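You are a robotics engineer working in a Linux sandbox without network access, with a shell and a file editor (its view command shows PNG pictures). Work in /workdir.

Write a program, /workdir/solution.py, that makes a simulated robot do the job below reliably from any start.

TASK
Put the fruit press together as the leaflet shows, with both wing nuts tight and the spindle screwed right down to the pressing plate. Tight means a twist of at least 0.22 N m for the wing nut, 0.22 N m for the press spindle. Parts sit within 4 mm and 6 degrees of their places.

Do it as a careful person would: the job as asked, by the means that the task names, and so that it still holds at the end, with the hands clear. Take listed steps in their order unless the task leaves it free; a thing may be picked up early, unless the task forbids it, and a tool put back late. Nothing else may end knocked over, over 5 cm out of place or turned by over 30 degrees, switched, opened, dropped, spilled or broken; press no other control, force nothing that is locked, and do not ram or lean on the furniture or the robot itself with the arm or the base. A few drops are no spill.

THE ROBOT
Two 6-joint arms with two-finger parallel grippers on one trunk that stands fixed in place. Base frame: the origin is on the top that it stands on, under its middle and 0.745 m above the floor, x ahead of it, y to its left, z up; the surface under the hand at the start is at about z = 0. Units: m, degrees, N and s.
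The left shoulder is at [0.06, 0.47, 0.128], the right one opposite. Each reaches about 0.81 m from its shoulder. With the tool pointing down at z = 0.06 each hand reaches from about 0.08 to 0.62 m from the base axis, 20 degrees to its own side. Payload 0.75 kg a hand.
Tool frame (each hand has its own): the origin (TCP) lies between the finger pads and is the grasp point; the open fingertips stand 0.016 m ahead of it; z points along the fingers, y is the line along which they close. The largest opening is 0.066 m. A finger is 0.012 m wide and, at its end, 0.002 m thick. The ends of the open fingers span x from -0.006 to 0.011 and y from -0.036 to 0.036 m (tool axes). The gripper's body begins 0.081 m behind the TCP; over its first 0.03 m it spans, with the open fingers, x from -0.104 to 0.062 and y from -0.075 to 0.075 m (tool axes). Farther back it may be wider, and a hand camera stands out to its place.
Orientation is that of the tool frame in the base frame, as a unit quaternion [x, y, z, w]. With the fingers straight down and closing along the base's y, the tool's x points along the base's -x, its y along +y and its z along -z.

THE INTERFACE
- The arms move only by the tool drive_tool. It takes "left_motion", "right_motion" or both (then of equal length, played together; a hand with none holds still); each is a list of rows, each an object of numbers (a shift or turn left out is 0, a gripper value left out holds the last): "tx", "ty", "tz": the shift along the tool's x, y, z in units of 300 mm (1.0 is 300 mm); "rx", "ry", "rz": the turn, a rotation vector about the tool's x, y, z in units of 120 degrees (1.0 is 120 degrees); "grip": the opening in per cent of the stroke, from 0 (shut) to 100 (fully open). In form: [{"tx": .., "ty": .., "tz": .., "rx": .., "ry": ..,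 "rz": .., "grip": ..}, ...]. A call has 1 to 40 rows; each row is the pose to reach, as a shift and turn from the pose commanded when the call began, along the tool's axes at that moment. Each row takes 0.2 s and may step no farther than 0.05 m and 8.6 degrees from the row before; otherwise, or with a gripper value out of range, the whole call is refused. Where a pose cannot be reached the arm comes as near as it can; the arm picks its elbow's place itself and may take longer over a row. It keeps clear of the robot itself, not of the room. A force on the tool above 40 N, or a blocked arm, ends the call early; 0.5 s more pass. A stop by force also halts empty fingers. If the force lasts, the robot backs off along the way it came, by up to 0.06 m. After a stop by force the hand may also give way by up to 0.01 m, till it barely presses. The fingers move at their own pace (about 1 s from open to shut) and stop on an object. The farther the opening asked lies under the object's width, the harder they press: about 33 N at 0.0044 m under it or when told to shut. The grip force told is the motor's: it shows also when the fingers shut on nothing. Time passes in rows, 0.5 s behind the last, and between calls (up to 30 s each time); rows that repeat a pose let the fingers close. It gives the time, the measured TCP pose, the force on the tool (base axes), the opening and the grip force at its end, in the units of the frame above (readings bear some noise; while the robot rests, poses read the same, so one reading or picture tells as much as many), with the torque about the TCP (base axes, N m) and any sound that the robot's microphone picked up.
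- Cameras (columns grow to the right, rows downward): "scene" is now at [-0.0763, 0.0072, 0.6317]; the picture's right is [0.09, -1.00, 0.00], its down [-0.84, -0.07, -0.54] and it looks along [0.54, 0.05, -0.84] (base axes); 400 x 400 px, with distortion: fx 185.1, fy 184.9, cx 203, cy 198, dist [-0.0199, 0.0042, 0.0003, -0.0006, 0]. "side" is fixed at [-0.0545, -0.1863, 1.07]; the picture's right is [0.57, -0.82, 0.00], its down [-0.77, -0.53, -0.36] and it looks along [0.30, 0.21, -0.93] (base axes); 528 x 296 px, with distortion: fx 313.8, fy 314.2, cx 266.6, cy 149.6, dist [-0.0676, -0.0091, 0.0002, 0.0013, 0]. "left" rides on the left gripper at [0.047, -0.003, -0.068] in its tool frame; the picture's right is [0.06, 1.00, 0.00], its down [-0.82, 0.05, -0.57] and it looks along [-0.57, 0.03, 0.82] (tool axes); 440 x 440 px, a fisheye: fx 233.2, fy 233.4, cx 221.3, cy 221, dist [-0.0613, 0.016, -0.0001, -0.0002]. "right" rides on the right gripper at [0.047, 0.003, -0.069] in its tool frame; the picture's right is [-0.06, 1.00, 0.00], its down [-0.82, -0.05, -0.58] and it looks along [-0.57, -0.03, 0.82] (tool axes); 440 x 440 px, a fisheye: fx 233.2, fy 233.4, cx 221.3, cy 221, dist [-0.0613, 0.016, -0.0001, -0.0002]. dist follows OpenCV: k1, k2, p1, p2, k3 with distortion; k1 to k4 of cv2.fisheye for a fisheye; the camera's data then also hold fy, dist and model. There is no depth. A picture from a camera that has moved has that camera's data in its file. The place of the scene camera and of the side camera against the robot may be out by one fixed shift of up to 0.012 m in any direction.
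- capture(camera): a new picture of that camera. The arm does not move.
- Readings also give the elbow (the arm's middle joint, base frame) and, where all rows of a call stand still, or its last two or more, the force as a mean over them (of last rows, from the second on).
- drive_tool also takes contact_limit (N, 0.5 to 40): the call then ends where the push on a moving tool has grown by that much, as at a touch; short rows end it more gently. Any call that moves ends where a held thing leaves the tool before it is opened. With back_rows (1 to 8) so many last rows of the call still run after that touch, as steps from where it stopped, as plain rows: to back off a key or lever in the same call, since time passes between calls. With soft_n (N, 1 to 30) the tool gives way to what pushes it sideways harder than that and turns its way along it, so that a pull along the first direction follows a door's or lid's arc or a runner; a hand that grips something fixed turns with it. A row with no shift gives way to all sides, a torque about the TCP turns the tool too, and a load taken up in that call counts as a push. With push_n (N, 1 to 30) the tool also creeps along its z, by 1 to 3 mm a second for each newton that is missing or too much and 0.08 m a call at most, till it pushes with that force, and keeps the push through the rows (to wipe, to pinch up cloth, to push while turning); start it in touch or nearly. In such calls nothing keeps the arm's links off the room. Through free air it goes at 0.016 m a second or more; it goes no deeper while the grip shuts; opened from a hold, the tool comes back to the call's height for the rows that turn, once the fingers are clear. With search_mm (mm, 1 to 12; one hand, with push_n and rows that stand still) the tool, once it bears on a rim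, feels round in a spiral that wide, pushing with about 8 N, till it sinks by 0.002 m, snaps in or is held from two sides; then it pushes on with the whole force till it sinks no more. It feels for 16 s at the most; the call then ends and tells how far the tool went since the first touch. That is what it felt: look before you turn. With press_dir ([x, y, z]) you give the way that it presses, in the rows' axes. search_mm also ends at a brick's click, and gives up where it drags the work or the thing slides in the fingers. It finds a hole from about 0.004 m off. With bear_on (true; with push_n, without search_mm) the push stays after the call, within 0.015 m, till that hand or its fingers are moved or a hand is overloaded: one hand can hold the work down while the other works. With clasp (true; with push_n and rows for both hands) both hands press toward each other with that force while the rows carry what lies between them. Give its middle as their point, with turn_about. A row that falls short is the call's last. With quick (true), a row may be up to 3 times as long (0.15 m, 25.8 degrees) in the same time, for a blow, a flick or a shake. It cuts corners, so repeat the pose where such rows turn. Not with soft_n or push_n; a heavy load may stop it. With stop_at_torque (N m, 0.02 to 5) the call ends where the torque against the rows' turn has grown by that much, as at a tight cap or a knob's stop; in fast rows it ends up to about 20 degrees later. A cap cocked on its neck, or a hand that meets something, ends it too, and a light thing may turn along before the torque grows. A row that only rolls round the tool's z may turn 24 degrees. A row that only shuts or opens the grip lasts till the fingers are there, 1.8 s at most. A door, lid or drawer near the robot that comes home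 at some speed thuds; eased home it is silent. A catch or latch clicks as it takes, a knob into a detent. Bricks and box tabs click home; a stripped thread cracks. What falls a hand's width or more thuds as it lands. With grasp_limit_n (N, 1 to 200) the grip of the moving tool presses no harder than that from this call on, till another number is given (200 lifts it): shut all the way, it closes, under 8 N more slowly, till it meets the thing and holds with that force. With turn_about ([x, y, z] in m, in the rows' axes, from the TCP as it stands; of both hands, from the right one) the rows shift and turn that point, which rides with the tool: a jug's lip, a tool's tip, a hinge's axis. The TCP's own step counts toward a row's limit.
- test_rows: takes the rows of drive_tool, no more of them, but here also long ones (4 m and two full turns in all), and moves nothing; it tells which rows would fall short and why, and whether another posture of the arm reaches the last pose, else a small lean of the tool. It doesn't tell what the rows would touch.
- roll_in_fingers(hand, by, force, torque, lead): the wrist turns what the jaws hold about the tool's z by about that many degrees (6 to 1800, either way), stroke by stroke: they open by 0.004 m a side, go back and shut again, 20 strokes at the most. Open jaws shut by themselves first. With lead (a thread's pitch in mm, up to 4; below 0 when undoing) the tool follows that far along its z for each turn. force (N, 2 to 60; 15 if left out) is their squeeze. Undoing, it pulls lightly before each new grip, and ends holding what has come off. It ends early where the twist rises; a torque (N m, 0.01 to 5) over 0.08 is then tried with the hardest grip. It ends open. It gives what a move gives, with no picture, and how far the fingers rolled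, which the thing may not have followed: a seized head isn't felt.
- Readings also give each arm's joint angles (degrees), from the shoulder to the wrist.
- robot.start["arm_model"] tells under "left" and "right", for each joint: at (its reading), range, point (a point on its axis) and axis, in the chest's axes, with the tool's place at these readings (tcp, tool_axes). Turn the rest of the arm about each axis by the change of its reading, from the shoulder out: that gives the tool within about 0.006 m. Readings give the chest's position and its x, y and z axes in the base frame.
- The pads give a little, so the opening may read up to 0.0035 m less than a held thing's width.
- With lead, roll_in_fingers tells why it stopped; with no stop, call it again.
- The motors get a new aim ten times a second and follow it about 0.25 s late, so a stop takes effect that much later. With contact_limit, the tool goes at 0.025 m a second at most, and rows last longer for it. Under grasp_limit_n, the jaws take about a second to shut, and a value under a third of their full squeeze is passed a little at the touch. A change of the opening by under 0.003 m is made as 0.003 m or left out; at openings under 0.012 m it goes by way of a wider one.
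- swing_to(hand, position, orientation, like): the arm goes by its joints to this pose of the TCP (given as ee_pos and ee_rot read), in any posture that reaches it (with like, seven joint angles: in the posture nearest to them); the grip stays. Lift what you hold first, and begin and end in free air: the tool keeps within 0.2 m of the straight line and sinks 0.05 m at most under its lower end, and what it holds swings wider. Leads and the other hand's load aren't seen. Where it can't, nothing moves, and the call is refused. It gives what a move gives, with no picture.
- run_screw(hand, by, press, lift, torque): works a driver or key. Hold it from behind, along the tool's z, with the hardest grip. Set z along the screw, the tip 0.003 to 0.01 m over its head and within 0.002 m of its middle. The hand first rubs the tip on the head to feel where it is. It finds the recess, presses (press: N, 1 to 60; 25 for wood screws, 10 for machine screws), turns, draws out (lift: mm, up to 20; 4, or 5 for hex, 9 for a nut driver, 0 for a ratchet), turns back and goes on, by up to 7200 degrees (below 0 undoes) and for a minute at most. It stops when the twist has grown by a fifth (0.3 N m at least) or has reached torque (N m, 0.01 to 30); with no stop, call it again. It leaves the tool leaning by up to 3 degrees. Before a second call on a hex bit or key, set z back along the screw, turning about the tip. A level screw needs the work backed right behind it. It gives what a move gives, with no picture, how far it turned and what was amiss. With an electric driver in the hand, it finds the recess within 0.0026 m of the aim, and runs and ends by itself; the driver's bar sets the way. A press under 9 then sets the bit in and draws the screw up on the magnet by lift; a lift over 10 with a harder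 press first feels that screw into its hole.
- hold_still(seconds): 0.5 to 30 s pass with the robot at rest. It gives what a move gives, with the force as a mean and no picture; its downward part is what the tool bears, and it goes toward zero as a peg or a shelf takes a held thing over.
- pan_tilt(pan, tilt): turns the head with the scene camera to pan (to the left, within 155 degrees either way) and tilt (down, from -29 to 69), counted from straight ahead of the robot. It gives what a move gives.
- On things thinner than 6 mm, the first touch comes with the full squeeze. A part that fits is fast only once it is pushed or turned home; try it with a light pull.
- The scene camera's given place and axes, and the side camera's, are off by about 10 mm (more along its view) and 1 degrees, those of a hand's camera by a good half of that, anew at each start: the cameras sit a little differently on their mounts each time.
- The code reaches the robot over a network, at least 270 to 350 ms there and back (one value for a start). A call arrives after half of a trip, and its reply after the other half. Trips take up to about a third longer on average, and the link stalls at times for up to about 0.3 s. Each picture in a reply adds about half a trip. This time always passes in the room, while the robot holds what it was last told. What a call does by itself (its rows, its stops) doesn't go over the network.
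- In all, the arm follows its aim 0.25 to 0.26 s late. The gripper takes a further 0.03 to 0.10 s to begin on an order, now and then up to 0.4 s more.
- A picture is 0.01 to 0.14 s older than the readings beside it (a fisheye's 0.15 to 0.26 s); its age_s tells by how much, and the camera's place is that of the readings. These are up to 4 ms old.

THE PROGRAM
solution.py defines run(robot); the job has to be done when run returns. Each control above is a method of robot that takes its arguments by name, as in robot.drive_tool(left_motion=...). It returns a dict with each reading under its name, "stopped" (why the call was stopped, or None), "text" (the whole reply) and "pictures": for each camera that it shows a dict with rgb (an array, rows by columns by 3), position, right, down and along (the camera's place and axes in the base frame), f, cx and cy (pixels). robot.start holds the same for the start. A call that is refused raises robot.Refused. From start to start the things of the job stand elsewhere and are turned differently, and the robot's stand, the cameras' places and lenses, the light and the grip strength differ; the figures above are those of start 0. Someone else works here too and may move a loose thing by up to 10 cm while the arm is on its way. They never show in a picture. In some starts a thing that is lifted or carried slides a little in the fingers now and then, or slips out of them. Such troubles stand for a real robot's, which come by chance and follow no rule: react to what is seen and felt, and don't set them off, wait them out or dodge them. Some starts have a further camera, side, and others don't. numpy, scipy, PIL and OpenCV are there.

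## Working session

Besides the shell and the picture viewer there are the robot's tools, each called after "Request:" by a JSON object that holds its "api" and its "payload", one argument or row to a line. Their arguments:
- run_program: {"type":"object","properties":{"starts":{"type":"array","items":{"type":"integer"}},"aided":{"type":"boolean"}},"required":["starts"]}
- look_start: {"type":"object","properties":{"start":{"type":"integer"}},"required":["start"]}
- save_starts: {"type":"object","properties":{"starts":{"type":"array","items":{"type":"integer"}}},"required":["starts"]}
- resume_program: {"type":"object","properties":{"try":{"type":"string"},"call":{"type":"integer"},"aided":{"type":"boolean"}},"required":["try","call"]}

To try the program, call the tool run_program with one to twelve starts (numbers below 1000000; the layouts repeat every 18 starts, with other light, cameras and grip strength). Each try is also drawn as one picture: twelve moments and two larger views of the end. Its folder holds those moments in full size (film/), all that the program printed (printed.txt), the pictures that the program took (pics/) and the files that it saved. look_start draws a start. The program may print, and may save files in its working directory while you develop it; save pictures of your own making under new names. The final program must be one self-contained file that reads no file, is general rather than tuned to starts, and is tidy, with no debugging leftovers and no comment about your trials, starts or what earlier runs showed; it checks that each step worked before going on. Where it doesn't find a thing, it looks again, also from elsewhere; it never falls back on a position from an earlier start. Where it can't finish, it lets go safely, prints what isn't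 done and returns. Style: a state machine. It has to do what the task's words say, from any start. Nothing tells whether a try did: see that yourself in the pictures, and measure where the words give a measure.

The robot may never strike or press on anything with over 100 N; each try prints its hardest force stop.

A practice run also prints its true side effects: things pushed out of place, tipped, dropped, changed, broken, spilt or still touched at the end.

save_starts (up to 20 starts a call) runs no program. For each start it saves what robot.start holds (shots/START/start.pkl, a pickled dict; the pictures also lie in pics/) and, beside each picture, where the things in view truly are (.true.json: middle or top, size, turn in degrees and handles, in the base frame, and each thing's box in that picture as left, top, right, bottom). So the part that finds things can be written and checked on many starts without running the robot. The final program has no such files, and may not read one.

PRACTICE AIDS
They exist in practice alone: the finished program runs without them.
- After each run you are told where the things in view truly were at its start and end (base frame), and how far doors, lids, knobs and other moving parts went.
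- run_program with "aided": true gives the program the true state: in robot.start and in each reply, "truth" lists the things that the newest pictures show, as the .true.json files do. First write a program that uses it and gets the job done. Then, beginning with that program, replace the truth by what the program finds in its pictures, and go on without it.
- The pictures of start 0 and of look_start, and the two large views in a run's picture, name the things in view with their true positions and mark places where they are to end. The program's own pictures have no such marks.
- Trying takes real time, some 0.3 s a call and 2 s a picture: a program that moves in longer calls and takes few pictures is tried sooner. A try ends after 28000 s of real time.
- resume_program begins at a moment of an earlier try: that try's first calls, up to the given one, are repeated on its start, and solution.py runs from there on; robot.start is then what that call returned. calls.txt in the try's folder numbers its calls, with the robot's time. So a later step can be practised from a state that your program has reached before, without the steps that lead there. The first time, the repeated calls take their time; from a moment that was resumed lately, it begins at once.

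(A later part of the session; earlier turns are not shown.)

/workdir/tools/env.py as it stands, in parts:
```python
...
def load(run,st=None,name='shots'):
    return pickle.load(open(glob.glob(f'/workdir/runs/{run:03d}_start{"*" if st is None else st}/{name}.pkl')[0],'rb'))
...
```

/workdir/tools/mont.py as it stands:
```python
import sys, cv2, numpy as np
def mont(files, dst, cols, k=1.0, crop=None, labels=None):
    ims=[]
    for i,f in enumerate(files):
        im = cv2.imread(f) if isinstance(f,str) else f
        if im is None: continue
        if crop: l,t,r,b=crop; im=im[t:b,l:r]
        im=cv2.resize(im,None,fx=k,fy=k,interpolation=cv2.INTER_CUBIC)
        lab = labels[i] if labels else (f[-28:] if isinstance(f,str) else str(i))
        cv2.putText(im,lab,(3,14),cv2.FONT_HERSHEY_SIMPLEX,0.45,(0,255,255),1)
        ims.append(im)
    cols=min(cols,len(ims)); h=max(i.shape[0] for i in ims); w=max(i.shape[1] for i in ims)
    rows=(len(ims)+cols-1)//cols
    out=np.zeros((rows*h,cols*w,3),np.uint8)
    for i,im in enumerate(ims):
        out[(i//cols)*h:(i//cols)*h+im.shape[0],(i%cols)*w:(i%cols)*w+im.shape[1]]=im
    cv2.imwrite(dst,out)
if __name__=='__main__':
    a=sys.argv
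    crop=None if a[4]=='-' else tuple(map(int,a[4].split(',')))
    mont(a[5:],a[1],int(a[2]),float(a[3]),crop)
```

```bash
cd /workdir; cat src/j_hands.py src/i_eyes.py
```

```text
# ------------------------------------------------------------------ handling

GROPE = [(0, 0), (0, 0), (1.8, 0), (-1.8, 0), (0, 1.5), (0, -1.5), (3.6, 0), (-3.6, 0)]  # mm across and along the line on which the fingers close
SNUG, TIGHT, FIRM = 0.10, 0.28, 0.38  # N m beyond the wrist's own friction: at a thread's end, the least that will do, and the aim


class Hands(Eyes):
    """Taking, seating and screwing."""

    def __init__(self, robot):
        super().__init__(robot)
        self.planner = Planner(self.world, self.arms)

    def take(self, thing, hold):
        arm = hold.arm
        self.go(arm, thing.T @ hold.T @ up(-STANDOFF), OPEN)
        view, before = arm.look(), thing.middle
        if thing.holder and thing.holder.kind == 'rack':
            thing.holder.move(self.confirm(view, thing.holder))
        thing.T = self.confirm(view, thing)
        if norm(thing.middle - before) > 0.01:
            raise Setback('the %s has moved' % thing.kind)
        T = thing.T @ hold.T
        arm.grip(min(hold.width + 2 * PLAY, OPEN))
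        arm.line(T @ up(-STANDOFF / 2), grip=hold.width + PLAY)
        arm.line(T, step=0.008)
        arm.settle(T, PAD, 1.2 * MM, 2)
        if arm.height < 0.008 and thing.kind != 'hoop':
            arm.press(up(-arm.height - 0.002) @ T)
            arm.relax()
            log('  table at %.1f' % (arm.height / MM), arm.miss(T, PAD) / MM, arm.reply[arm.hand + '_wrist_force'])  # dev
            thing.T = up(arm.height) @ thing.T
        arm.grip(0)
        log('  gripped', arm.opening / MM, arm.reply[arm.hand + '_grip_force'], inv(T)[:3] @ arm.T[:, 3] / MM)  # dev
        if not -0.0045 < arm.opening - hold.width < 0.003:
            thing.seen = False
            raise Setback('missed the ' + thing.kind)
        slid = inv(thing.T @ hold.T)[:3] @ arm.T[:, 3] * [1, 0, 1]
        arm.held, arm.grasp, arm.width, arm.misses = thing, hold.T @ shift(slid), arm.opening + MM, 0
        rise = 0.016 + HOVER if thing.kind != 'plate' or not thing.holder else 0.11
        thing.attach(None)
        thing.sure = False
        arm.line(up(rise) @ arm.T, step=0.012)
        if thing.kind != 'stave':
            self.inspect(arm)

    def lower(self, arm, goal, rim):
        """Let the held thing down to its goal, past a rim that lies this far above it. Tells whether it got there."""
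        T, foot = goal @ arm.grasp, inv(arm.grasp)[:3, 3]
        if not rim:
            arm.line(T, step=0.008, free=False)
            return True
        for edge, aim in [(rim, rim - 0.006)] * (rim > 0.009) + [(0 if rim > 0.009 else rim, -0.003)]:
            if edge == rim or rim > 0.05:
                arm.line(up(edge + 0.004) @ T)
                arm.settle(up(edge + 0.004) @ T, foot)
            for shake in PARTS[arm.held.kind].shakes if edge == rim else (0,):
                arm.press(up(aim) @ T, shake)
                log('  lower aim %.1f' % (aim / MM), shake, -arm.miss(T, foot) / MM, arm.reply[arm.hand + '_wrist_force'])  # dev
                if -arm.miss(T, foot)[2] < (aim + 0.0025 if aim > 0 else np.clip(0.55 * rim, 0.002, 0.006)):
                    break
            else:
                return False
        self.inspect(arm)
        log('  lowered', (arm.held.T[:3, 3] - goal[:3, 3]) / MM, 'tilt %.1f' % angle(arm.held.T[:3, 2], goal[:3, 2]))  # dev
        return (apply(arm.held.T, arm.held.corners) - apply(goal, arm.held.corners))[:, 2].max() < np.clip(0.72 * rim, 0.003, 0.008)

    def way_in(self, arm, seat):
        """The held thing's poses on its way to a seat. A stave begins where its foot shows against the dish, clear of the others."""
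        goal = seat_pose(seat)
        for lean in (0, 5, 10, 15) if arm.held.kind == 'stave' else ():
            high = up(0.1) @ about(goal[:3, 3], turn(unit(np.cross(Z, arm.chain.shoulder - goal[:3, 3])), lean)) @ goal
            way = [shift(0.025 * unit((seat.holder.T - goal)[:3, 3] * [1, 1, 0])) @ high, high, up(seat.rim + HOVER) @ goal]
            if np.isfinite(self.planner.strain(arm, arm.chain.joints(np.array([way]) @ arm.grasp), arm.width, [])[0]):
                return way
        return [up(seat.rim + HOVER) @ goal]

    def seat(self, arm, seat):
        """Bring the held thing into a seat, aiming by sight and trying round about, and let go of it there."""
        thing, goal = arm.held, seat_pose(seat)
        self.go(arm, self.way_in(arm, seat)[0] @ arm.grasp)
        for across, along in GROPE:
            view = self.inspect(arm)
            if np.isinf(self.planner.costs(thing, [goal], [seat.rim], [Hold(0, arm.width, arm.grasp, arm)])[0, 0]):
                arm.misses += 1
                raise Setback('the %s has turned in the fingers' % thing.kind)
            way = self.way_in(arm, seat)
            log('  way', len(way), round(angle(way[0][:3, 2], Z)))  # dev
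            if len(way) > 1:
                arm.line(*(T @ arm.grasp for T in way[1:]))
                view = arm.look()
            if seat.holder:
                root = seat.holder.root
                T = self.confirm(view, seat.holder, SPREAD[root.kind], (5, 3, 2))
                goal, T = T @ seat.place, blend(root.T, T @ inv(seat.holder.T) @ root.T, 0.4)
                root.move(placed(*T[:2, 3], heading(T[:3, 0]), root.T[2, 3]))
            aside = apply(turn(Z, heading(arm.T[:3, 1])), [along, across + PARTS[thing.kind].lead, 0]) * MM
            if self.lower(arm, shift(aside) @ goal, seat.rim):
                break
            arm.line(*(T @ arm.grasp for T in self.way_in(arm, seat)[::-1]))
        else:
            if seat.holder:
                seat.holder.root.seen = False
            arm.misses += 1
            raise Setback('the %s does not go in' % thing.kind)
        arm.relax()
        arm.grip(arm.width + 0.006)
        arm.held, thing.T = None, seat_pose(seat)
        thing.attach(seat.holder)
        arm.line(arm.T @ up(-STANDOFF), step=0.012)
        arm.grip(OPEN)

    def verify(self, thing, arm=None):
        """Look whether a thing stands where it was put, from the arm's place and if need be from elsewhere. Returns its pose."""
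        stave, tilt = thing.kind == 'stave', 4 if thing.kind == 'spindle' else 1.5
        sigma, reaches = ((0.7, 0.7, 0.7, 1, 1, 1.5), (5, 3, 2)) if stave else (np.maximum(SPREAD[thing.kind], [0, 0, 3, tilt, tilt, 0]), (16, 3, 2))
        for attempt in range(4):
            T, score, _ = self.refit(arm.look() if arm and not attempt else self.face(thing.middle, 0.2, True), thing, sigma, reaches)
            if score > MATCHES - 0.04 * attempt:
                thing.seen = True
                return thing.T if stave else T
        thing.attach(None)
        thing.seen = False
        raise Setback('the %s has not stayed' % thing.kind)

    def track(self, arm, thing):
        """See how far a screw has got; it may have stayed behind the fingers."""
        view, believed, fits = arm.look(), thing.T, []
        for lag in (0, 12, 24):
            thing.T = believed @ turn(Z, lag)
            fits.append(self.refit(view, thing, (1, 1, 1.5, 0.3, 0.3, 5), (24, 3, 2)))
            if fits[-1][1] > MATCHES + 0.12:
                break
        T, score, _ = max(fits, key=lambda found: found[1])
        thing.T = placed(*blend(believed, T, 0.5)[:2, 3], heading(T[:3, 0]), T[2, 3]) if score > MATCHES else believed
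        return score > MATCHES

    def engage(self, arm, thing, jaws, most):
        """Bring the open fingers round a screw and set them for a stroke. Returns the tool's pose and how far it can turn."""
        hold, sweep = self.planner.stroke(arm, thing, jaws, most)
        arm.orbit(thing.T @ hold.T, jaws.pad, grip=OPEN, quick=True)
        if not self.track(arm, thing):
            self.unseen += 1
        arm.settle(thing.T @ hold.T, jaws.pad, 1.0 * MM, 2)
        log('STROKE', thing.kind, 'left %.1f' % (thing.T[2, 3] / MM - PARTS[thing.kind].thread.end), 'sweep', sweep, 'cost', hold.cost, arm.q)  # dev
        return thing.T @ hold.T, sweep

    def release(self, arm, thing, start):
        """Note how far the tool has turned a screw since the pose `start`, and let go of it."""
        turned = wrap(heading(start[:3, 1]) - heading(arm.T[:3, 1]) - 90) + 90
        log('  turned %.1f' % turned, 'twist', arm.twist, 'dz %.1f' % ((arm.T[2, 3] - start[2, 3]) / MM), 'open %.1f' % (arm.opening / MM), arm.reply[arm.hand + '_wrist_force'])  # dev
        thing.T = up(-PARTS[thing.kind].thread.pitch * turned / 360) @ thing.T @ turn(Z, -turned)
        arm.relax(OPEN)

    def spin(self, arm, thing):
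        """Give a screw half a turn. Tells whether it has come to the end of its thread."""
        thread = PARTS[thing.kind].thread
        T, sweep = self.engage(arm, thing, thread.grip, 180)
        arm.grip(0)
        start, width, left = arm.T, arm.opening, thing.T[2, 3] - thread.end * MM
        if abs(width - thread.grip.width) > 0.005:
            raise Setback('missed the ' + thing.kind)
        step = 7.2 if left > thread.pitch / 2 + 0.0015 else 4.0
        stopped = arm.swivel(T, thing.T[:3, 3], sweep, thread.pitch * sweep / 360 + MM, step, free=False, stop_at_torque=SNUG)
        slipped = abs(arm.opening - width) > 0.003
        self.release(arm, thing, start)
        return (stopped or slipped) and left < thread.pitch / 2 + 0.003

    def tighten(self, arm, thing):
        """Turn a snug screw on in small steps, feeling the twist after each. Tells whether it got tight."""
        jaws = PARTS[thing.kind].thread.wrench
        T, sweep = self.engage(arm, thing, jaws, 75)
        arm.grip(jaws.width)
        degrees, twists, loads, start = 0, [], [0], None
        while degrees < sweep and loads[-1] < FIRM and sum(load > TIGHT for load in loads) < 6:
            degrees += np.clip((FIRM - max(loads)) / 0.12, 0.8, 3)
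            arm.follow([arm.chain.joints(about(thing.T[:3, 3], turn(Z, -degrees)) @ T)], free=False, stop_at_torque=2 * FIRM)
            twists.append(arm.twist)
            loads.append(arm.twist - np.clip(np.median(twists[:3]), 0.04, 0.25))
            start = start if start is not None or loads[-1] < SNUG / 2 else arm.T
            log('  tighten %.1f' % degrees, 'twist', arm.twist, 'load %.2f' % loads[-1], 'turned %.1f' % -rotvec(arm.T @ inv(T))[2], 'open %.1f' % (arm.opening / MM), arm.reply[arm.hand + '_wrist_force'])  # dev
        self.release(arm, thing, arm.T if start is None else start)
        self.track(arm, thing)
        return loads[-1] >= FIRM or sum(load > TIGHT for load in loads) >= 3

    def screw(self, thing):
        """Run a nut or the spindle down its thread, stroke by stroke, until it is tight."""
        hold, self.unseen = self.planner.entry(thing), 0
        arm, heights, tight = hold.arm, [], False
        self.go(arm, thing.T @ hold.T @ up(-0.06), OPEN)
        self.track(arm, thing)
        arm.line(thing.T @ hold.T)
        while not tight and self.unseen < 6 and (len(heights) < 8 or heights[-8] - heights[-1] > 0.0015):
            tight = self.spin(arm, thing) and self.tighten(arm, thing)
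            heights.append(thing.T[2, 3])
        self.withdraw(arm, thing)
        if not tight or abs(thing.T[2, 3] - PARTS[thing.kind].thread.end * MM) > 0.003:
            raise Setback('the %s does not run down' % thing.kind)

    def withdraw(self, arm, thing):
        """Take the open fingers off a screw, leaning them first if the arm is too short to lift them straight."""
        hold = self.planner.entry(thing)
        if not arm.easy(arm.chain.joints(arm.T @ up(-0.06))):
            arm.orbit(thing.T @ hold.T, PARTS[thing.kind].thread.grip.pad)
        arm.line(arm.T @ up(-0.06))


# ------------------------------------------------------- reaching and looking

MATCHES, PRESS_MATCHES = 0.42, 0.3  # the share of a thing's edges that a picture has to meet; less for the press, which hides itself
# How far (mm, degrees) a thing at rest may be from where it was last seen.
SPREAD = {'base': (1, 1, 0.4, 0.1, 0.1, 0.4), 'rack': (4, 4, 0.5, 0.2, 0.2, 1.5), 'stave': (3, 3, 0.4, 0.5, 0.5, 2),
          'hoop': (3, 3, 0.4, 0.2, 0.2, 0.01), 'plate': (3, 3, 0.4, 0.2, 0.2, 0.01), 'beam': (3, 3, 0.5, 0.2, 0.2, 1.5),
          'block': (3, 3, 0.5, 0.2, 0.2, 5), 'nut': (2, 2, 0.5, 3, 3, 7), 'spindle': (2, 2, 0.7, 3, 3, 6)}
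TABLE_CELLS = np.array(row((0.14, 0.36, 0.57), -0.42, -0.14, 0.14, 0.42))


class Eyes:
    """Moving the arms through free air, and finding things with their cameras."""

    def __init__(self, robot):
        self.robot = robot
        self.arms = Arm(robot, 'left'), Arm(robot, 'right')
        self.world, self.base = World(self.arms), None

    def travel(self, arm, T, opening=None):
        goal = arm.chain.joints(T)
        if not np.isfinite(goal).all():
            raise Setback('out of reach')
        arm.through(self.world.route(arm, goal, max(opening or 0, arm.opening)), grip=opening)

    def park(self, arm):
        T = shift([0.27, 1.06 * arm.chain.shoulder[1], 0.27]) @ DOWN
        if gap(arm.T, T)[0] > 0.04:
            self.travel(arm, T)

    def go(self, arm, T, opening=None):
        """Take a tool to a pose, with the other arm out of its way."""
        self.park(self.arms[arm is self.arms[0]])
        self.travel(arm, T, opening)

    def vantages(self, arm, target, distance, tilts=(0, 20, 40), room=0.03):
        """Joint angles from which the hand's camera sees a point from this far."""
        poses = [shift(target) @ turn(Z, around) @ turn(Y, tilt) @ S @ DOWN @ shift([-0.03, 0, 0.068 - distance])
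                 for tilt in tilts for around in range(0, 360 if tilt else 1, 30) for S in turns(12)]
        angles = arm.chain.joints(np.array(poses))
        angles = angles[arm.easy(angles) & (angles[:, 2] > 25) & np.all(abs(angles[:, 3:]) < [80, 117, 160], 1)]
        load = apply(inv(arm.grasp), arm.held.skin()) if arm.held else np.zeros((0, 3))
        return angles[self.world.clearance(arm, angles, OPEN, 2 * room, load=load) > room]

    def face(self, target, distance, anew=False):
        """A hand camera's view of a point, from nearby, or if `anew` from another side than the hand is on."""
        for arm in sorted(self.arms, key=lambda arm: norm(arm.chain.shoulder - target) + 0.3 * bool(arm.held)):
            angles = self.vantages(arm, target, distance)
            if len(angles):
                poses = arm.chain.tool(angles)
                cost = norm((angles - arm.q) * [1, 1, 1, 1, 1, 0.4], axis=1) + 2 * abs(np.degrees(np.arccos(-poses[:, 2, 2].clip(-1, 1))) - 20)
                cost -= 1500 * anew * np.minimum(norm((poses @ arm.mount - arm.T @ arm.mount)[:, :3, 3], axis=1), 0.15)
                self.go(arm, poses[cost.argmin()], None if arm.held else OPEN)
                return arm.look()
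        raise Nowhere('nowhere to look from')

    def refit(self, view, thing, sigma=None, reaches=(16, 3, 2), pivot=None, laden=False):
        """The thing's pose as the view shows it near the believed one, how well it matches, and how many edge points are in view."""
        own, shape = (thing.family(), thing.laden()) if laden or thing.kind == 'rack' else ([thing], thing.shape)
        others = [(other.shape, other.T) for other in self.world.things
                  if other.seen and other not in own and norm(other.middle[:2] - thing.middle[:2]) < 0.2]
        pivot = shift(thing.middle) if pivot is None else pivot
        spacing = np.clip(np.ptp(thing.corners, axis=0).max() / norm(thing.middle - view.T[:3, 3]) / 20, 0.007, 0.014)
        T, score, count = fit(view, shape, thing.T, SPREAD[thing.kind] if sigma is None else sigma, reaches, others, pivot, spacing)
        keep_fit(view, thing.kind, thing.T, T, score, sigma=sigma, reaches=reaches, pivot=pivot, spacing=spacing, own=[(o.kind, o.T) for o in own], others=[(o.kind, o.T) for o in self.world.things if o.seen and o not in own and norm(o.middle[:2] - thing.middle[:2]) < 0.2])  # dev
        E = inv(pivot) @ T @ inv(thing.T) @ pivot  # dev
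        log('  fit', getattr(view, 'dev', ''), thing.kind, '%.2f n%d' % (score, count), E[:3, 3] / MM, rotvec(E))  # dev
        return T, score * min(count / 25, 1), count

    def enough(self, thing):
        return PRESS_MATCHES if thing.kind in ('base', 'beam') and thing.root is self.base else MATCHES

    def detect(self, view, thing, centre, span):
        """Seek a thing round a point of the table in one view. Tells whether it is there, and if so notes its pose."""
        kind, before, yaw = thing.kind, thing.T, heading(thing.T[:3, 0])
        rivals = [other for other in self.world.things if other.seen and other not in thing.family()
                  and (other.kind in (kind, 'stave') or other in self.base.family())]
        plain = view.without(apply(other.T, hull) for other in rivals for hull in other.hulls)
        bands = {'base': yaw + np.arange(-45, 45, 3).reshape(3, -1), 'rack': [yaw + np.arange(-90, 90, 2)], 'beam': [np.arange(0, 180, 2)]}
        guesses, best = [before] if kind == 'base' and norm(before[:2, 3] - centre) < span else [], (0, before)
        for yaws in bands.get(kind, [SOUGHT[kind][1]]):
            score, T = search(plain, kind, centre, (span, span), 0.003, yaws)[0]
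            log('  search', view.dev, kind, score, T[:2, 3] / MM)  # dev
            if score > 0.25 and kind in ('nut', 'spindle'):
                score, T = match(plain, thing.shape, [placed(*T[:2, 3]) @ S @ rest for rest in PARTS[kind].rests for S in turns(36)])
                log('  match', score)  # dev
                score -= 0.1
            guesses += [T] if score > (0.1 if kind == 'base' else 0.25) else []
        for T in guesses:
            thing.move(T)
            sigma = np.multiply(SPREAD[kind], [6, 6, 1, 1, 1, 6] if kind == 'base' else 1)
            T, score, _ = self.refit(view, thing, sigma, (6, 3, 2) if kind == 'nut' else (16, 3, 2), laden=True)
            best = max(best, (score, T), key=lambda pair: pair[0])
        found = best[0] > self.enough(thing)
        thing.move(best[1] if found else before)
        return found

    def locate(self, thing):
        """Find a thing where it was last, from two sides, or else anywhere on the table."""
        before, home = thing.middle, thing.middle[:2]
        cells = sorted(TABLE_CELLS, key=lambda cell: norm(cell - home))
        distance = 0.33 if thing is self.base else 0.27
        for centre, anew in [(home, False), (home, True)] + [(cell, anew) for cell in cells for anew in (False, True)]:
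            with suppress(Nowhere):
                view = self.face(np.r_[centre, 0.02], distance, anew)
                if not self.detect(view, thing, centre, 0.15):
                    continue
                if norm(thing.middle[:2] - centre) > 0.04 and not self.detect(self.face(thing.middle, distance), thing, thing.middle[:2], 0.03):
                    continue
                thing.sure = norm(thing.middle - before) < 0.004
                for member in thing.family() if thing.kind == 'rack' else [thing]:
                    member.seen = True
                log('LOCATED', thing.kind, thing.middle / MM, 'yaw %.0f' % heading(thing.T[:3, 0]), 'moved %.1f' % (norm(thing.middle - before) / MM))  # dev
                return
        raise Setback('cannot find the ' + thing.kind)

    def confirm(self, view, thing, sigma=None, reaches=(16, 3, 2)):
        """The thing's pose as the view shows it; it is to be sought anew if the view has something else there."""
        T, score, count = self.refit(view, thing, sigma, reaches)
        if score > self.enough(thing):
            return T
        doubted = thing.root if thing.kind == 'beam' else thing
        if count > 25 and score < self.enough(thing) * count / 100 and not doubted.sure:
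            doubted.seen = False
            raise Setback('the %s is not where it was' % thing.kind)
        return thing.T

    def inspect(self, arm):
        """Look how the held thing lies in the fingers, which it may have slid in. Returns the view."""
        view, thing = arm.look(), arm.held
        thing.T = arm.T @ inv(arm.grasp)
        part = PARTS[thing.kind]
        fits = [self.refit(view, thing, sigma, (24, 3, 2), arm.T @ shift(PAD)) for sigma in (part.wobble, np.add(part.wobble, part.slide))]
        T, score, _ = fits[int(fits[1][1] > fits[0][1] + 0.03)]
        if score > (MATCHES if thing.kind == 'spindle' else 0.3):
            thing.T, arm.grasp = T, inv(T) @ arm.T
        return view
```

```bash
cd /workdir; L=runs/020_start57/log.txt; n=$(grep -n "CHECKPOINT" $L | grep -i left | head -1 | cut -d: -f1); sed -n "$n,\$p" $L | cut -c1-190 | head -90
```

```text
CHECKPOINT left_wing_nut call 376 clock 649.5
PICK nut [ 424.8  -195.41    8.94] cost 5.215 detours False right hold 3.1 lean 78 [ 42.88  33.91  81.72 -10.42  71.85 -52.56]
  fit 96 nut 0.01 n82 [-0.42  0.24  0.  ] [-0.09 -0.01  1.59]
SETBACK left wing nut pick the nut is not where it was
  search 97 nut 0.967 [ 346.8  -249.41]
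  match 0.699
  fit 97 nut 0.62 n83 [-0.21 -0.59 -0.03] [-0.37  0.12 -2.26]
  search 98 nut 0.99 [ 348.34 -247.12]
  match 0.599
  fit 98 nut 0.57 n89 [ 0.98 -0.22 -0.03] [-0.53  1.18 -3.76]
LOCATED nut [ 357.68 -246.75    8.97] yaw -174 moved 84.5
PICK nut [ 357.68 -246.75    8.97] cost 6.937 detours False right hold 3.1 lean 78 [ 43.57  20.99 104.21 -10.11  63.69 -47.61]
  fit 99 nut 0.47 n76 [-0.58 -0.22  0.05] [-0.36  1.45 -3.54]
   settle [ 1.    0.11 -0.13]
  table at 1.5 [0.94 0.54 1.08] [-0.5, 0.7, 1.3]
  gripped 39.6 32.7 [0.25 0.9  1.04]
  fit 100 nut 0.53 n127 [ 0.64 -0.16  0.05] [-1.6  -0.07 -1.63]
  fit 100 nut 0.52 n126 [ 0.32 -0.23  1.06] [-0.16  0.68 -1.41]
PUT nut cost 0.575 goal [319.4  153.99 169.6 ] [ 51.44  51.21  44.77  79.41  66.05 -89.93]
  fit 101 nut 0.51 n120 [-0.14  0.07 -0.33] [-1.76 -2.64 -0.34]
  fit 101 nut 0.51 n119 [-0.1   0.08 -0.55] [-1.84 -3.3  -0.4 ]
  way 1 0
  fit 101 base 0.38 n27 [-0.33 -0.17 -0.09] [-0.01 -0.    0.09]
   settle [ 0.31  0.12 -0.72]
TEXT 396 stopped in row 3 (right hand): the held thing left the tool; the commanded pose is now the measured one
STOP stopped in row 3 (right hand): the held thing left the tool; the commanded pose is now the measured one [318.94 148.16 196.17] 0.001 -0.35
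  anchored [318.94 148.24 196.17] -0.29 None
SETBACK left wing nut place the right arm was stopped
LOST nut [318.94 148.24 196.17]
CHECKPOINT hoop_wind call 399 clock 685.3
  search 102 base 0.35 [314.9   51.95]
  search 102 base 0.389 [326.9   45.95]
  search 102 base 0.304 [320.9   54.95]
  fit 102 base 0.56 n629 [ 0.49 -0.35  0.02] [ 0.05  0.11 -0.36]
  fit 102 base 0.41 n632 [ 4.99 -2.82  0.17] [ 0.04  0.05 -2.07]
  fit 102 base 0.56 n629 [-7.56  3.66  0.01] [ 0.04  0.1  -6.3 ]
  fit 102 base 0.44 n559 [-1.51 -6.11 -0.05] [ 0.01  0.08 -2.69]
LOCATED base [309.39  48.6   86.01] yaw -0 moved 0.6
  search 103 nut 0.292 [315.74 163.33]
  match 0.166
  search 104 nut 0.249 [321.74 160.33]
  search 105 nut 0.944 [468. 233.]
  match 0.496
  fit 105 nut 0.39 n75 [ 0.42 -2.49 -0.01] [ 0.65 -0.86  2.59]
  search 106 nut 0.25 [324. 161.]
  search 107 nut 0.25 [236. 245.]
  search 108 nut 0.208 [212.  50.]
  search 109 nut 0.292 [549.  53.]
  match 0.183
  search 110 nut 0.333 [540.  38.]
  match 0.199
  search 111 nut 0.25 [405. 567.]
  search 112 nut 0.167 [264. 330.]
  search 113 nut 0.276 [321. -68.]
  match 0.175
  search 114 nut 0.25 [315. -65.]
  search 115 nut 0.25 [233. 525.]
  search 116 nut 0.25 [161. 273.]
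  search 117 nut 0.25 [ 287. -188.]
  search 118 nut 0.191 [251. -14.]
  search 119 nut 0.25 [705. 276.]
  search 120 nut 0.167 [570. 555.]
  search 121 nut 0.25 [ 519. -290.]
  search 122 nut 0.25 [ 471. -248.]
  search 123 nut 0.25 [ 495. -462.]
  search 124 nut 0.167 [ 267. -342.]
  search 125 nut 0.25 [ 278. -387.]
  search 126 nut 0.167 [   2. -495.]
  search 127 nut 0.25 [ 420. -384.]
  search 128 nut 0.25 [ 438. -555.]
SETBACK hoop find cannot find the nut
  search 129 nut 0.292 [315.74 163.33]
  match 0.15
  search 130 nut 0.292 [369.74 172.33]
  match 0.151
  search 131 nut 0.701 [438. 278.]
  match 0.394
  fit 131 nut 0.44 n70 [-0.02  1.36  0.07] [0.44 0.19 2.77]
  search 132 nut -0.333 [404.84 257.12]
  search 133 nut 0.62 [438. 278.]
  match 0.365
  fit 133 nut 0.47 n68 [-0.15  0.2   0.01] [0.35 0.49 4.2 ]
  search 134 nut -0.333 [405.09 262.15]
  search 135 nut 0.208 [215.  47.]
  search 136 nut 0.208 [212.  50.]
  search 137 nut 0.333 [549.  53.]
  match 0.209
  search 138 nut 0.333 [540.  35.]
  match 0.194
  search 139 nut 0.25 [405. 570.]
```

```bash
cd /workdir; cat src/h_plan.py src/b_parts.py
```

```text
# ------------------------------------------------------------------ planning

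DOWN = turn(Y, 180)
PAD, TIP = np.array([4, 0, 8]) * MM, np.array([4, 0, 11]) * MM  # points between the fingertips, in the tool's frame
STANDOFF, HOVER, PLAY = 0.045, 0.014, 0.010  # from a grip to its approach, over a rim, and of the open fingers round a thing
REGRASP = 14.0  # what it costs to put a thing down and take it anew
COMFORT = np.array([10, 10, 26, 26, 13, 15])  # degrees that each joint should stay from its limits

Hold = namedtuple('Hold', 'cost width T arm', defaults=[None])
Seat = namedtuple('Seat', 'holder place rim')
Jaws = namedtuple('Jaws', 'width closing pad')
# A screw is run down in a `grip`, and tightened by a `wrench`: fingers part open, their edges pushing on its two arms.
Thread = namedtuple('Thread', 'pitch end height grip wrench')
# How a part is held, how many turns leave it the same, how it rests, how far (mm, degrees) it may lie askew in the fingers and how much
# farther once it has slid, how far (mm) it is aimed off against the wrist's give, and the circles (m) in which it is shaken on a rim.
Part = namedtuple('Part', 'holds turns rests wobble slide lead shakes thread', defaults=[(1.5, 0, 3, 0, 5, 0), 0, (0, 0.002, 0.004), None])


def grasp(point, closing, lean=0.0, roll=0.0, pad=PAD):
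    """A tool pose from above with its pads at a point (mm); `closing` is the heading of the line on which they close.

    A positive lean lowers the camera's side."""
    return shift(np.array(point) * MM) @ turn(Z, closing - 90) @ DOWN @ turn(Y, -lean) @ turn(X, roll) @ shift(-pad)


def sideways(point, lean, roll=0.0):
    """A tool pose for a thing that lies on its side, closing along the thing's axis."""
    return shift(np.array(point) * MM) @ turn(X, 90 + roll) @ grasp((0, 0, 0), 90, lean, pad=TIP)


def lying(axis, deg, height, middle):
    return up(height * MM) @ turn(axis, deg) @ up(-middle * MM)


def turns(count):
    return [turn(Z, 360 * k / count) for k in range(count)]


def seat_pose(seat):
    return seat.holder.T @ seat.place if seat.holder else seat.place


UPRIGHT = np.eye(4)
PARTS = {
    'stave': Part([Hold(abs(lean - 15) / 8 + 2 * (lean < 0), 0.0106, grasp((0, 0, STAVE_LENGTH - 11), 90, lean))
                   for lean in (-20, -10, 0, 8, 15, 22, 30, 38)], 2, [], (1.5, 1, 1, 0.6, 2.5, 1), lead=0.8),
    'hoop': Part([Hold(abs(lean - 10) / 8, 0.016, grasp((63.2, 0, 14), 0, lean)) for lean in (0, 10, 20)],
                 12, [UPRIGHT], (1, 1, 1, 1, 1, 0.5)),
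    'plate': Part([Hold(abs(lean - 25) / 8, 0.026, grasp((0, 0, PLATE_HEIGHT - 6), 0, lean)) for lean in (15, 25, 35, 42)],
                  12, [UPRIGHT], (1, 1, 1, 2, 2, 0.5)),
    'beam': Part([Hold(abs(lean - 30) / 8 + abs(x) / 2, 0.030, grasp((x, 0, 12.5), 90, lean))
                  for x in (0, -25, 25, -50, 50) for lean in (0, 10, 20, 30, 36)],
                 2, [UPRIGHT], (1.5, 0.7, 0.7, 0.7, 1, 1)),
    'nut': Part([Hold(abs(lean) / 25, 0.041, grasp((0, 0, 20.5), 0, lean, pad=TIP))
                 for lean in (-140, -125, -108, -90, -75, -60, -48, -38, -20, 0, 20, 35, 57, 66, 78, 90, 108, 124)] +
                [Hold(6, 0.012, sideways((0, 0, 6), lean)) for lean in (-30, -15, 0, 15, 30, 45)],
                2, [lying(X, 90, 9, 9), UPRIGHT], (1, 1, 1, 3, 3, 3), lead=0.4, shakes=(0, 0.0015, 0.003),
                thread=Thread(0.00125, POST_TOP + BEAM_HEIGHT, 21.4, Jaws(0.040, 0, 0.002 * Z), Jaws(0.026, 62, 0.003 * X + 0.002 * Z))),
    'spindle': Part([Hold(abs(abs(lean) - 55) / 14 + (38 - z) / 8 + 3 * (lean < 0) + abs(roll) / 2, 0.011, grasp((0, 0, z), roll, lean, pad=TIP))
                     for z in (22, 36) for lean in (-120, -102, -85, 55, 70, 85, 102, 116) for roll in (0, -14, 14)] +
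                    [Hold(1 + abs(roll) / 2, 0.015, sideways((x, 0, 76), lean, roll))
                     for x in (-22, 22) for lean in (-20, 0, 20, 36) for roll in (0, -18, 18)],
                    2, [lying(X, -85.5, 8.5, 38)], (0.1, 0.5, 0.1, 1.5, 0.1, 0.5), np.zeros(6), 0, (0, 0.0015, 0.003),
                    Thread(0.00175, PLATE_FLOOR + PLATE_HEIGHT + 1.5, 76, Jaws(0.017, 90, -0.018 * Z), Jaws(0.034, 80, 0.002 * X - 0.018 * Z))),
}


class Planner:
    """Chooses the arm, the hold and the places by which a thing gets to its seat at the least cost."""

    def __init__(self, world, arms):
        self.world, self.arms = world, arms

    def strain(self, arm, angles, opening, skip):
        """The cost of each run of postures: it grows as room and joint travel run short, and is infinite without them."""
        cost = np.full(len(angles), np.inf)
        good = arm.easy(angles).all(1) & (np.ptp(angles, axis=1).max(1) < 90)
        if good.any():
            q = angles[good]
            room = self.world.clearance(arm, q, opening, 0.012, skip).min(1) / MM
            travel = np.minimum(q.min(1) - arm.limits[0], arm.limits[1] - q.max(1))
            cost[good] = np.where(room > 0, 12 - room, np.inf) + 0.25 * np.maximum(COMFORT - travel, 0).sum(1)
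        return cost

    def costs(self, thing, poses, rims, holds):
        """What it costs to take the thing from each pose, or to leave it there (rows), with each hold (columns)."""
        lifts, columns = np.array([up(rim + HOVER) for rim in rims]), []
        for hold in holds:
            T = np.array(poses) @ hold.T
            angles = hold.arm.chain.joints(np.stack([lifts @ T, T, T @ up(-STANDOFF / 2), T @ up(-STANDOFF)], 1))
            columns.append(self.strain(hold.arm, angles, hold.width + PLAY, [thing]))
        return np.array(columns).T

    def holds(self, thing):
        part = PARTS[thing.kind]
        return [hold._replace(T=S @ hold.T, arm=arm) for arm in self.arms for hold in part.holds for S in turns(part.turns)]

    def spots(self, thing):
        """Free seats on the table and in the racks where the thing can wait."""
        if thing.kind == 'stave':
            return [Seat(rack, place @ S, 0.016) for rack in self.world.all('rack') for place in SLOTS for S in turns(2)
                    if all(gap(rider.T, rack.T @ place)[0] > 0.02 for rider in rack.riders)]
        grid = np.array([(x, y, 0.005) for x in np.arange(0.14, 0.52, 0.03) for y in np.arange(-0.39, 0.4, 0.03)])
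        room, seats, skin = self.world.distance(grid, 0.11, [thing]), [], thing.skin()
        for _ in range(9):
            middle = grid[room.argmax()]
            room[norm(grid - middle, axis=1) < 0.09] = -1
            seats += [Seat(None, placed(*middle[:2], z=0.002) @ S @ rest, 0) for rest in PARTS[thing.kind].rests for S in turns(12)]
        room = self.world.distance(np.array([apply(seat.place, skin) for seat in seats]), 0.03, [thing]).min(1)
        return [seat for seat, free in zip(seats, room) if free > 0.02]

    def prospects(self, thing, goals, spots):
        """The cost still to come after putting the thing on each seat, and after lifting it with each hold."""
        seats, holds = goals + spots, self.holds(thing)
        costs = self.costs(thing, [seat_pose(seat) for seat in seats], [seat.rim for seat in seats], holds)
        after = np.r_[np.zeros(len(goals)), np.full(len(spots), np.inf)]
        for _ in range(3):
            lifted = (after[:, None] + costs).min(0) + [hold.cost for hold in holds]
            after[len(goals):] = (costs[len(goals):] + lifted).min(1) + REGRASP
        return after, lifted

    def pick(self, things, goals, noise):
        """Which of the things to take, and how; noise stirs the choice, for another try."""
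        for detours in (False, True):
            choices = []
            for thing in things:
                holds, lifted = self.holds(thing), self.prospects(thing, goals, self.spots(thing) if detours else [])[1]
                total = self.costs(thing, [thing.T], [0.016], holds)[0] + lifted
                choices += zip(total + noise * np.random.default_rng(int(noise)).random(len(holds)), [thing] * len(holds), holds)
            cost, thing, hold = min(choices, key=lambda choice: choice[0])
            if cost < REGRASP + noise:
                break
        log('PICK', thing.kind, thing.middle / MM, 'cost', cost, 'detours', detours, hold.arm.hand, 'hold %.1f' % hold.cost, 'lean %.0f' % (angle(hold.T[:3, 2], -Z) * np.sign(-hold.T[2, 0])), hold.arm.chain.joints(thing.T @ hold.T))  # dev
        if np.isinf(cost):
            raise Setback('no way to take the ' + thing.kind)
        return thing, hold

    def put(self, arm, goals):
        """Where the arm is to put what it holds: on one of the goals, or else on a spot from which they can be reached."""
        thing, hold = arm.held, Hold(0, arm.width, arm.grasp, arm)
        for detours in (False, True):
            spots = self.spots(thing) if detours else []
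            seats = goals + spots
            after = np.minimum(self.prospects(thing, goals, spots)[0], 1000) if goals else 0
            total = self.costs(thing, [seat_pose(seat) for seat in seats], [seat.rim for seat in seats], [hold])[:, 0] + after if seats else [np.inf]
            if min(total) < REGRASP:
                break
        log('PUT', thing.kind, 'cost', float(min(total)), 'goal' if np.argmin(total) < len(goals) else 'spot', seat_pose(seats[np.argmin(total)])[:3, 3] / MM, arm.chain.joints(seat_pose(seats[np.argmin(total)]) @ arm.grasp))  # dev
        if np.isinf(min(total)):
            raise Setback('nowhere to put the ' + thing.kind)
        return seats[np.argmin(total)]

    def screw_holds(self, thing, jaws, tilts):
        point = 0, 0, PARTS[thing.kind].thread.height
        return [Hold(abs(lean) / 4 + abs(roll) / 2, jaws.width, S @ grasp(point, jaws.closing, lean, roll, jaws.pad))
                for lean, roll in tilts for S in turns(2)]

    def entry(self, thing):
        """The arm that is to turn a screw, and the hold by which its open fingers come round it."""
        arm = min(self.arms, key=lambda arm: norm(arm.chain.shoulder[:2] - thing.T[:2, 3]))
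        holds = self.screw_holds(thing, PARTS[thing.kind].thread.grip, row((0, -10, 10, -20, 20, 30), 0, -7, 7, -14, 14))
        poses = np.array([[thing.T @ hold.T @ up(-back) for back in (0, 0.03, 0.06)] for hold in holds])
        total = self.strain(arm, arm.chain.joints(poses), OPEN, [thing, *self.world.all('beam')]) + [hold.cost for hold in holds]
        if np.isinf(total.min()):
            raise Setback('cannot reach the ' + thing.kind)
        return holds[total.argmin()]._replace(arm=arm)

    def stroke(self, arm, thing, jaws, most):
        """The hold that turns a screw farthest in one go, up to `most` degrees, and how far that is."""
        holds = self.screw_holds(thing, jaws, [(0, 0), (7, 0), (-7, 0), (14, 0), (-14, 0), (0, 6), (0, -6)] + row((-8, 8), -5, 5))
        sweeps = np.arange(-5, most + 6, 5)
        angles = arm.chain.joints(np.array([[thing.T @ turn(Z, -sweep) @ hold.T for sweep in sweeps] for hold in holds]))
        good = arm.easy(angles) & (angles[..., 2] > 27)
        good[:, 1:] &= abs(np.diff(angles, axis=1)).max(2) < 30
        sweep = sweeps[np.maximum(np.cumprod(good, 1).sum(1) - 2, 0)]
        best = np.argmax(sweep - 8 * np.array([hold.cost for hold in holds]) - np.nan_to_num(abs(angles[:, 0, 5] - arm.q[5])) / 100)
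        if sweep[best] < 20:
            raise Setback('cannot turn the ' + thing.kind)
        return holds[best], sweep[best]

# --------------------------------------------------------------------- parts
# Sizes in millimetres. Each part's origin is under its middle as it stands in the finished press.

SOCKET_RING, SOCKET_FLOOR, SOCKET_TOP = 60.5, 26.5, 43.0
POST, POST_TOP, STUD_TOP = 105.0, 150.0, 173.0
STAVE_LENGTH, PLATE_HEIGHT, BEAM_HEIGHT, BLOCK_HEIGHT = 95.0, 112.5, 12.0, 34.5
HOOP_SEAT, PLATE_FLOOR = 110.5, 26.0
SLOTS = [shift([x * MM, 0, 0.012]) for x in range(-100, 101, 40)]


def base_solids():
    outer, inner = rect(17.9, 30.7), rect(10.7, 24.1)
    socket = loft([(outer, 21), (outer, SOCKET_TOP), (inner, SOCKET_TOP), (inner, 21)]) + [SOCKET_RING, 0, 0]
    solids = [('dish', lathe([(0, 13), (84.5, 13), (90, 40.2), (85.7, 40.2), (81, 22), (0, 22)], 60)),
              ('dish', apply(turn(Y, -90), rod(6.9, 84, 110, 12)) + [0, 0, 18.5])]
    solids += [('dish', apply(turn(Z, 30 * k), socket)) for k in range(12)]
    for y in (POST, -POST):
        solids += [('steel', rod(7.4, 21, POST_TOP, 16) + [0, y, 0]), ('steel', rod(4.1, POST_TOP - 1, STUD_TOP, 16) + [0, y, 0]),
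                   ('dish', prism(rect(27.8, 35), 13, 22.5) + [0, y - 4 * np.sign(y), 0])]
    return solids


def nut_solids():
    wing = apply(turn(X, 90), prism([(8.5, 2.6), (18.9, 8.2), (20.9, 21.4), (13.1, 22.2), (7.6, 12.3)], -1.4, 1.4))
    return [('brass', rod(9, 0, 12.1, 20)), ('hole', bore(4.3, 0, 12.1)), ('brass', wing), ('brass', apply(turn(Z, 180), wing))]


def spindle_solids():
    handle = lathe([(0, -31.5), (5.9, -31.5), (7.4, -30), (7.4, 30), (5.9, 31.5), (0, 31.5)], 16)
    return [('red', apply(turn(Y, 90), handle) + [0, 0, 76]), ('steel', rod(10.9, 66, 85, 20)),
            ('steel', lathe([(0, 0), (3.9, 0), (5.4, 2), (5.4, 67), (0, 67)], 16))]


def rack_solids():
    outer, inner = rect(36.2, 22), rect(28.8, 14)
    collar = loft([(outer, 11), (outer, 28), (inner, 28), (inner, 11)])
    return [('wood', prism(rect(249.5, 59.5), 0, 12))] + [('wood', collar + [x, 0, 0]) for x in range(-100, 101, 40)]


SHAPES = {
    'base': Shape(base_solids()),
    'rack': Shape(rack_solids()),
    'stave': Shape([('pale', loft([(rect(0, 0), 0), (rect(21.2, 8.6), 0), (rect(23.6, 10.6), 3), (rect(23.6, 10.6), STAVE_LENGTH),
                                   (rect(0, 0), STAVE_LENGTH)]))]),
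    'hoop': Shape([('steel', lathe([(69.5, 1), (71.3, 1), (71.3, 14), (55.2, 14), (55.2, 13.5), (69.5, 13.5)], 60))]),
    'plate': Shape([('wood', rod(50.8, 0, 13.5, 40)), ('steel', lathe([(0, 13), (24, 13), (24, 15), (11, 23), (0, 23)], 24)),
                    ('steel', rod(11, 20, 112)), ('steel', rod(14.1, 111.5, PLATE_HEIGHT))]),
    'beam': Shape([('green', prism(rect(237, 29.4), 0, BEAM_HEIGHT))] +
                  [('hole', bore(r, 0, BEAM_HEIGHT) + [x, 0, 0]) for x, r in ((0, 6.4), (POST, 4.5), (-POST, 4.5))]),
    'nut': Shape(nut_solids()),
    'spindle': Shape(spindle_solids()),
    'block': Shape([('wood', prism(rect(59.3, 59.3), 0, BLOCK_HEIGHT)), ('hole', bore(7, 5, BLOCK_HEIGHT))]),
}


def row(xs, *ys):
    return [(x, y) for x in xs for y in ys]


# How things look on the table: (colour, weight, height, points); a negative weight marks where the colour ends.
PROBES = {
    'base': [('green', 3, 40, circle(80, 24)), ('green', 1, 22, circle(25, 6)), ('green', -2, 38, circle(102, 10)[[0, 1, 2, 3, 4, 6, 7, 8, 9]]),
             ('green', 0.7, 20, [(-102, 0)] + row((-11, 11), -108, 108))],
    'rack': [('wood', 2, 12, row(range(-115, 116, 23), -23, 23)), ('wood', -2, 4, row(range(-115, 116, 46), -42, 42) + row((-136, 136), -20, 0, 20)),
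             ('pale', 1, 100, row(range(-100, 101, 40), 0))],
    'hoop': [('steel', 2, 14, circle(63, 16)), ('steel', -1, 14, circle(44, 10)), ('steel', -1, 14, circle(83, 16))],
    'plate': [('steel', 1, 18, circle(16, 6)), ('wood', 2, 13, circle(39, 12)), ('wood', -1, 6, circle(64, 12)), ('steel', 0.5, 112, circle(6, 3))],
    'beam': [('green', 2, 12, row(range(-112, 113, 16), 0)), ('green', -1.5, 8, row(range(-105, 106, 30), -26, 26)), ('green', -0.5, 8, row((-130, 130), 0))],
    'block': [('wood', 2, 34, row((-22, 0, 22), -22, 22) + row((-22, 22), 0)), ('wood', -2, 17, circle(54, 12))],
    'pot': [('clay', 1, 25, circle(18, 6)), ('clay', 1, 70, circle(28, 8)), ('clay', -0.7, 20, circle(70, 12))],
    'leaflet': [('steel', 2, 10, row((6,), *range(-200, 201, 40))), ('steel', -2, 0, row((-12,), *range(-200, 201, 40)))] +
               [('steel', weight, z, row((0.58 * z,), -y, y)) for z in (30, 90, 150) for weight, y in ((0.4, 206), (-0.4, 238))],
    'nut': [('brass', 2, 10, circle(5, 4)), ('brass', -1, 10, circle(32, 8))],
    'spindle': [('red', 2, 11, row((-25, -17, 17, 25), 38)), ('red', -1, 11, row((-44, 0, 44), 38) + row((-22, 22), 20, 56)),
                ('steel', 1, 9, row((0,), -30, -15, 0, 15, 38))],
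}
```

```bash
cd /workdir; cat tools/show.py tools/env.py; python - <<'E'
import pickle
s=pickle.load(open('runs/020_start57/shots.pkl','rb'))
print(type(s), len(s))
x=s[105]
print(x.keys() if isinstance(x,dict) else type(x))
E
```

```text
"""show.py run start k cols crop|- raw idx...  : draw shots with their fits"""
from env import *
def view_of(s):
    v=View(s['pic'],s['T']@s['mount']); v.hide_fingers(s['fv'],s['open']); return v
if __name__=='__main__':
    a=sys.argv; S=load(int(a[1]),int(a[2])); k=float(a[3]); crop=None if a[5]=='-' else tuple(map(int,a[5].split(','))); im=[]; idx=list(map(int,a[7:]))
    for i in idx:
        s=S[i]; v=view_of(s); last={}
        for f in s['fits']: last[(f['kind'],tuple(np.round(f['T'][:2,3]/.03)))]=f
        im.append(draw(v,[(SHAPES[f['kind']],f['T']) for f in last.values()],k,crop,raw=a[6]=='1'))
    mont(im,'/workdir/v/a.png',int(a[4]),1,labels=[str(i) for i in idx])
import sys,os,time,pickle,glob
os.environ['OMP_NUM_THREADS']='1'; os.environ['OPENBLAS_NUM_THREADS']='1'
sys.path.insert(0,'/workdir/tools')
from mont import mont
for _f in sorted(glob.glob('/workdir/src/[a-z]_*.py')): exec(compile(open(_f).read(),_f,'exec'))
np.set_printoptions(precision=2,suppress=True,linewidth=200)
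def load(run,st=None,name='shots'):
    return pickle.load(open(glob.glob(f'/workdir/runs/{run:03d}_start{"*" if st is None else st}/{name}.pkl')[0],'rb'))
def draw(v,objs,k=3,crop=None,size=None,raw=False):
    im=np.uint8(np.clip(255*np.clip(v.img*[1,.85,.7]*.62,0,9)**.7,0,255))[...,::-1]; im=cv2.resize(im,None,fx=k,fy=k,interpolation=cv2.INTER_CUBIC); U=[]
    for m,T in objs:
        E=outline(m,v,inv(v.T)@T,spacing=.03/k); u=v.see(apply(T,E['P'])); ok=sample(v.valid,u)>.5; U.append(u[ok])
        for p,sl in zip((u[ok]+.5)*k-.5,E['rim'][ok]):
            if not raw: cv2.circle(im,tuple(int(a*8) for a in p),7,(0,0,255) if sl else (255,128,0),-1,cv2.LINE_AA,3)
    if size:
        c=(U[0].min(0)+U[0].max(0))/2 if len(U[0]) else (220,150); l,t=np.clip(np.array(c)-np.array(size)/2,0,np.array(v.img.shape[1::-1])-size); crop=(l,t,l+size[0],t+size[1])
    if crop: l,t,r,b=crop; im=im[int(t*k):int(t*k)+int((b-t)*k),int(l*k):int(l*k)+int((r-l)*k)]
    return im
def ray(v,uv):
    from scipy.optimize import least_squares
    r=least_squares(lambda x:v.project(np.r_[x,1])-uv,[0,0]).x; return v.T[:3,:3]@unit(np.r_[r,1])
def on_z(v,uv,z):
    d=ray(v,uv); return v.T[:3,3]+d*(z-v.T[2,3])/d[2]
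exec(open('/workdir/dev/devhead.py').read())
def cp(run,st,name):
    import types; m=types.ModuleType('solution'); m.__dict__.update(globals())
    class U(pickle.Unpickler):
        def find_class(s,mod,n): return Job if n=='Exp' else globals()[n] if n in globals() and mod.split('.')[0] not in ('numpy','builtins','collections') else super().find_class(mod,n)
    return U(open(f'/workdir/runs/{run:03d}_start{st}/cp_{name}.pkl','rb')).load()
<class 'list'> 319
dict_keys(['pic', 'hand', 'T', 'q', 'mount', 'fv', 'open', 'clock', 'fits', 'truth'])
```

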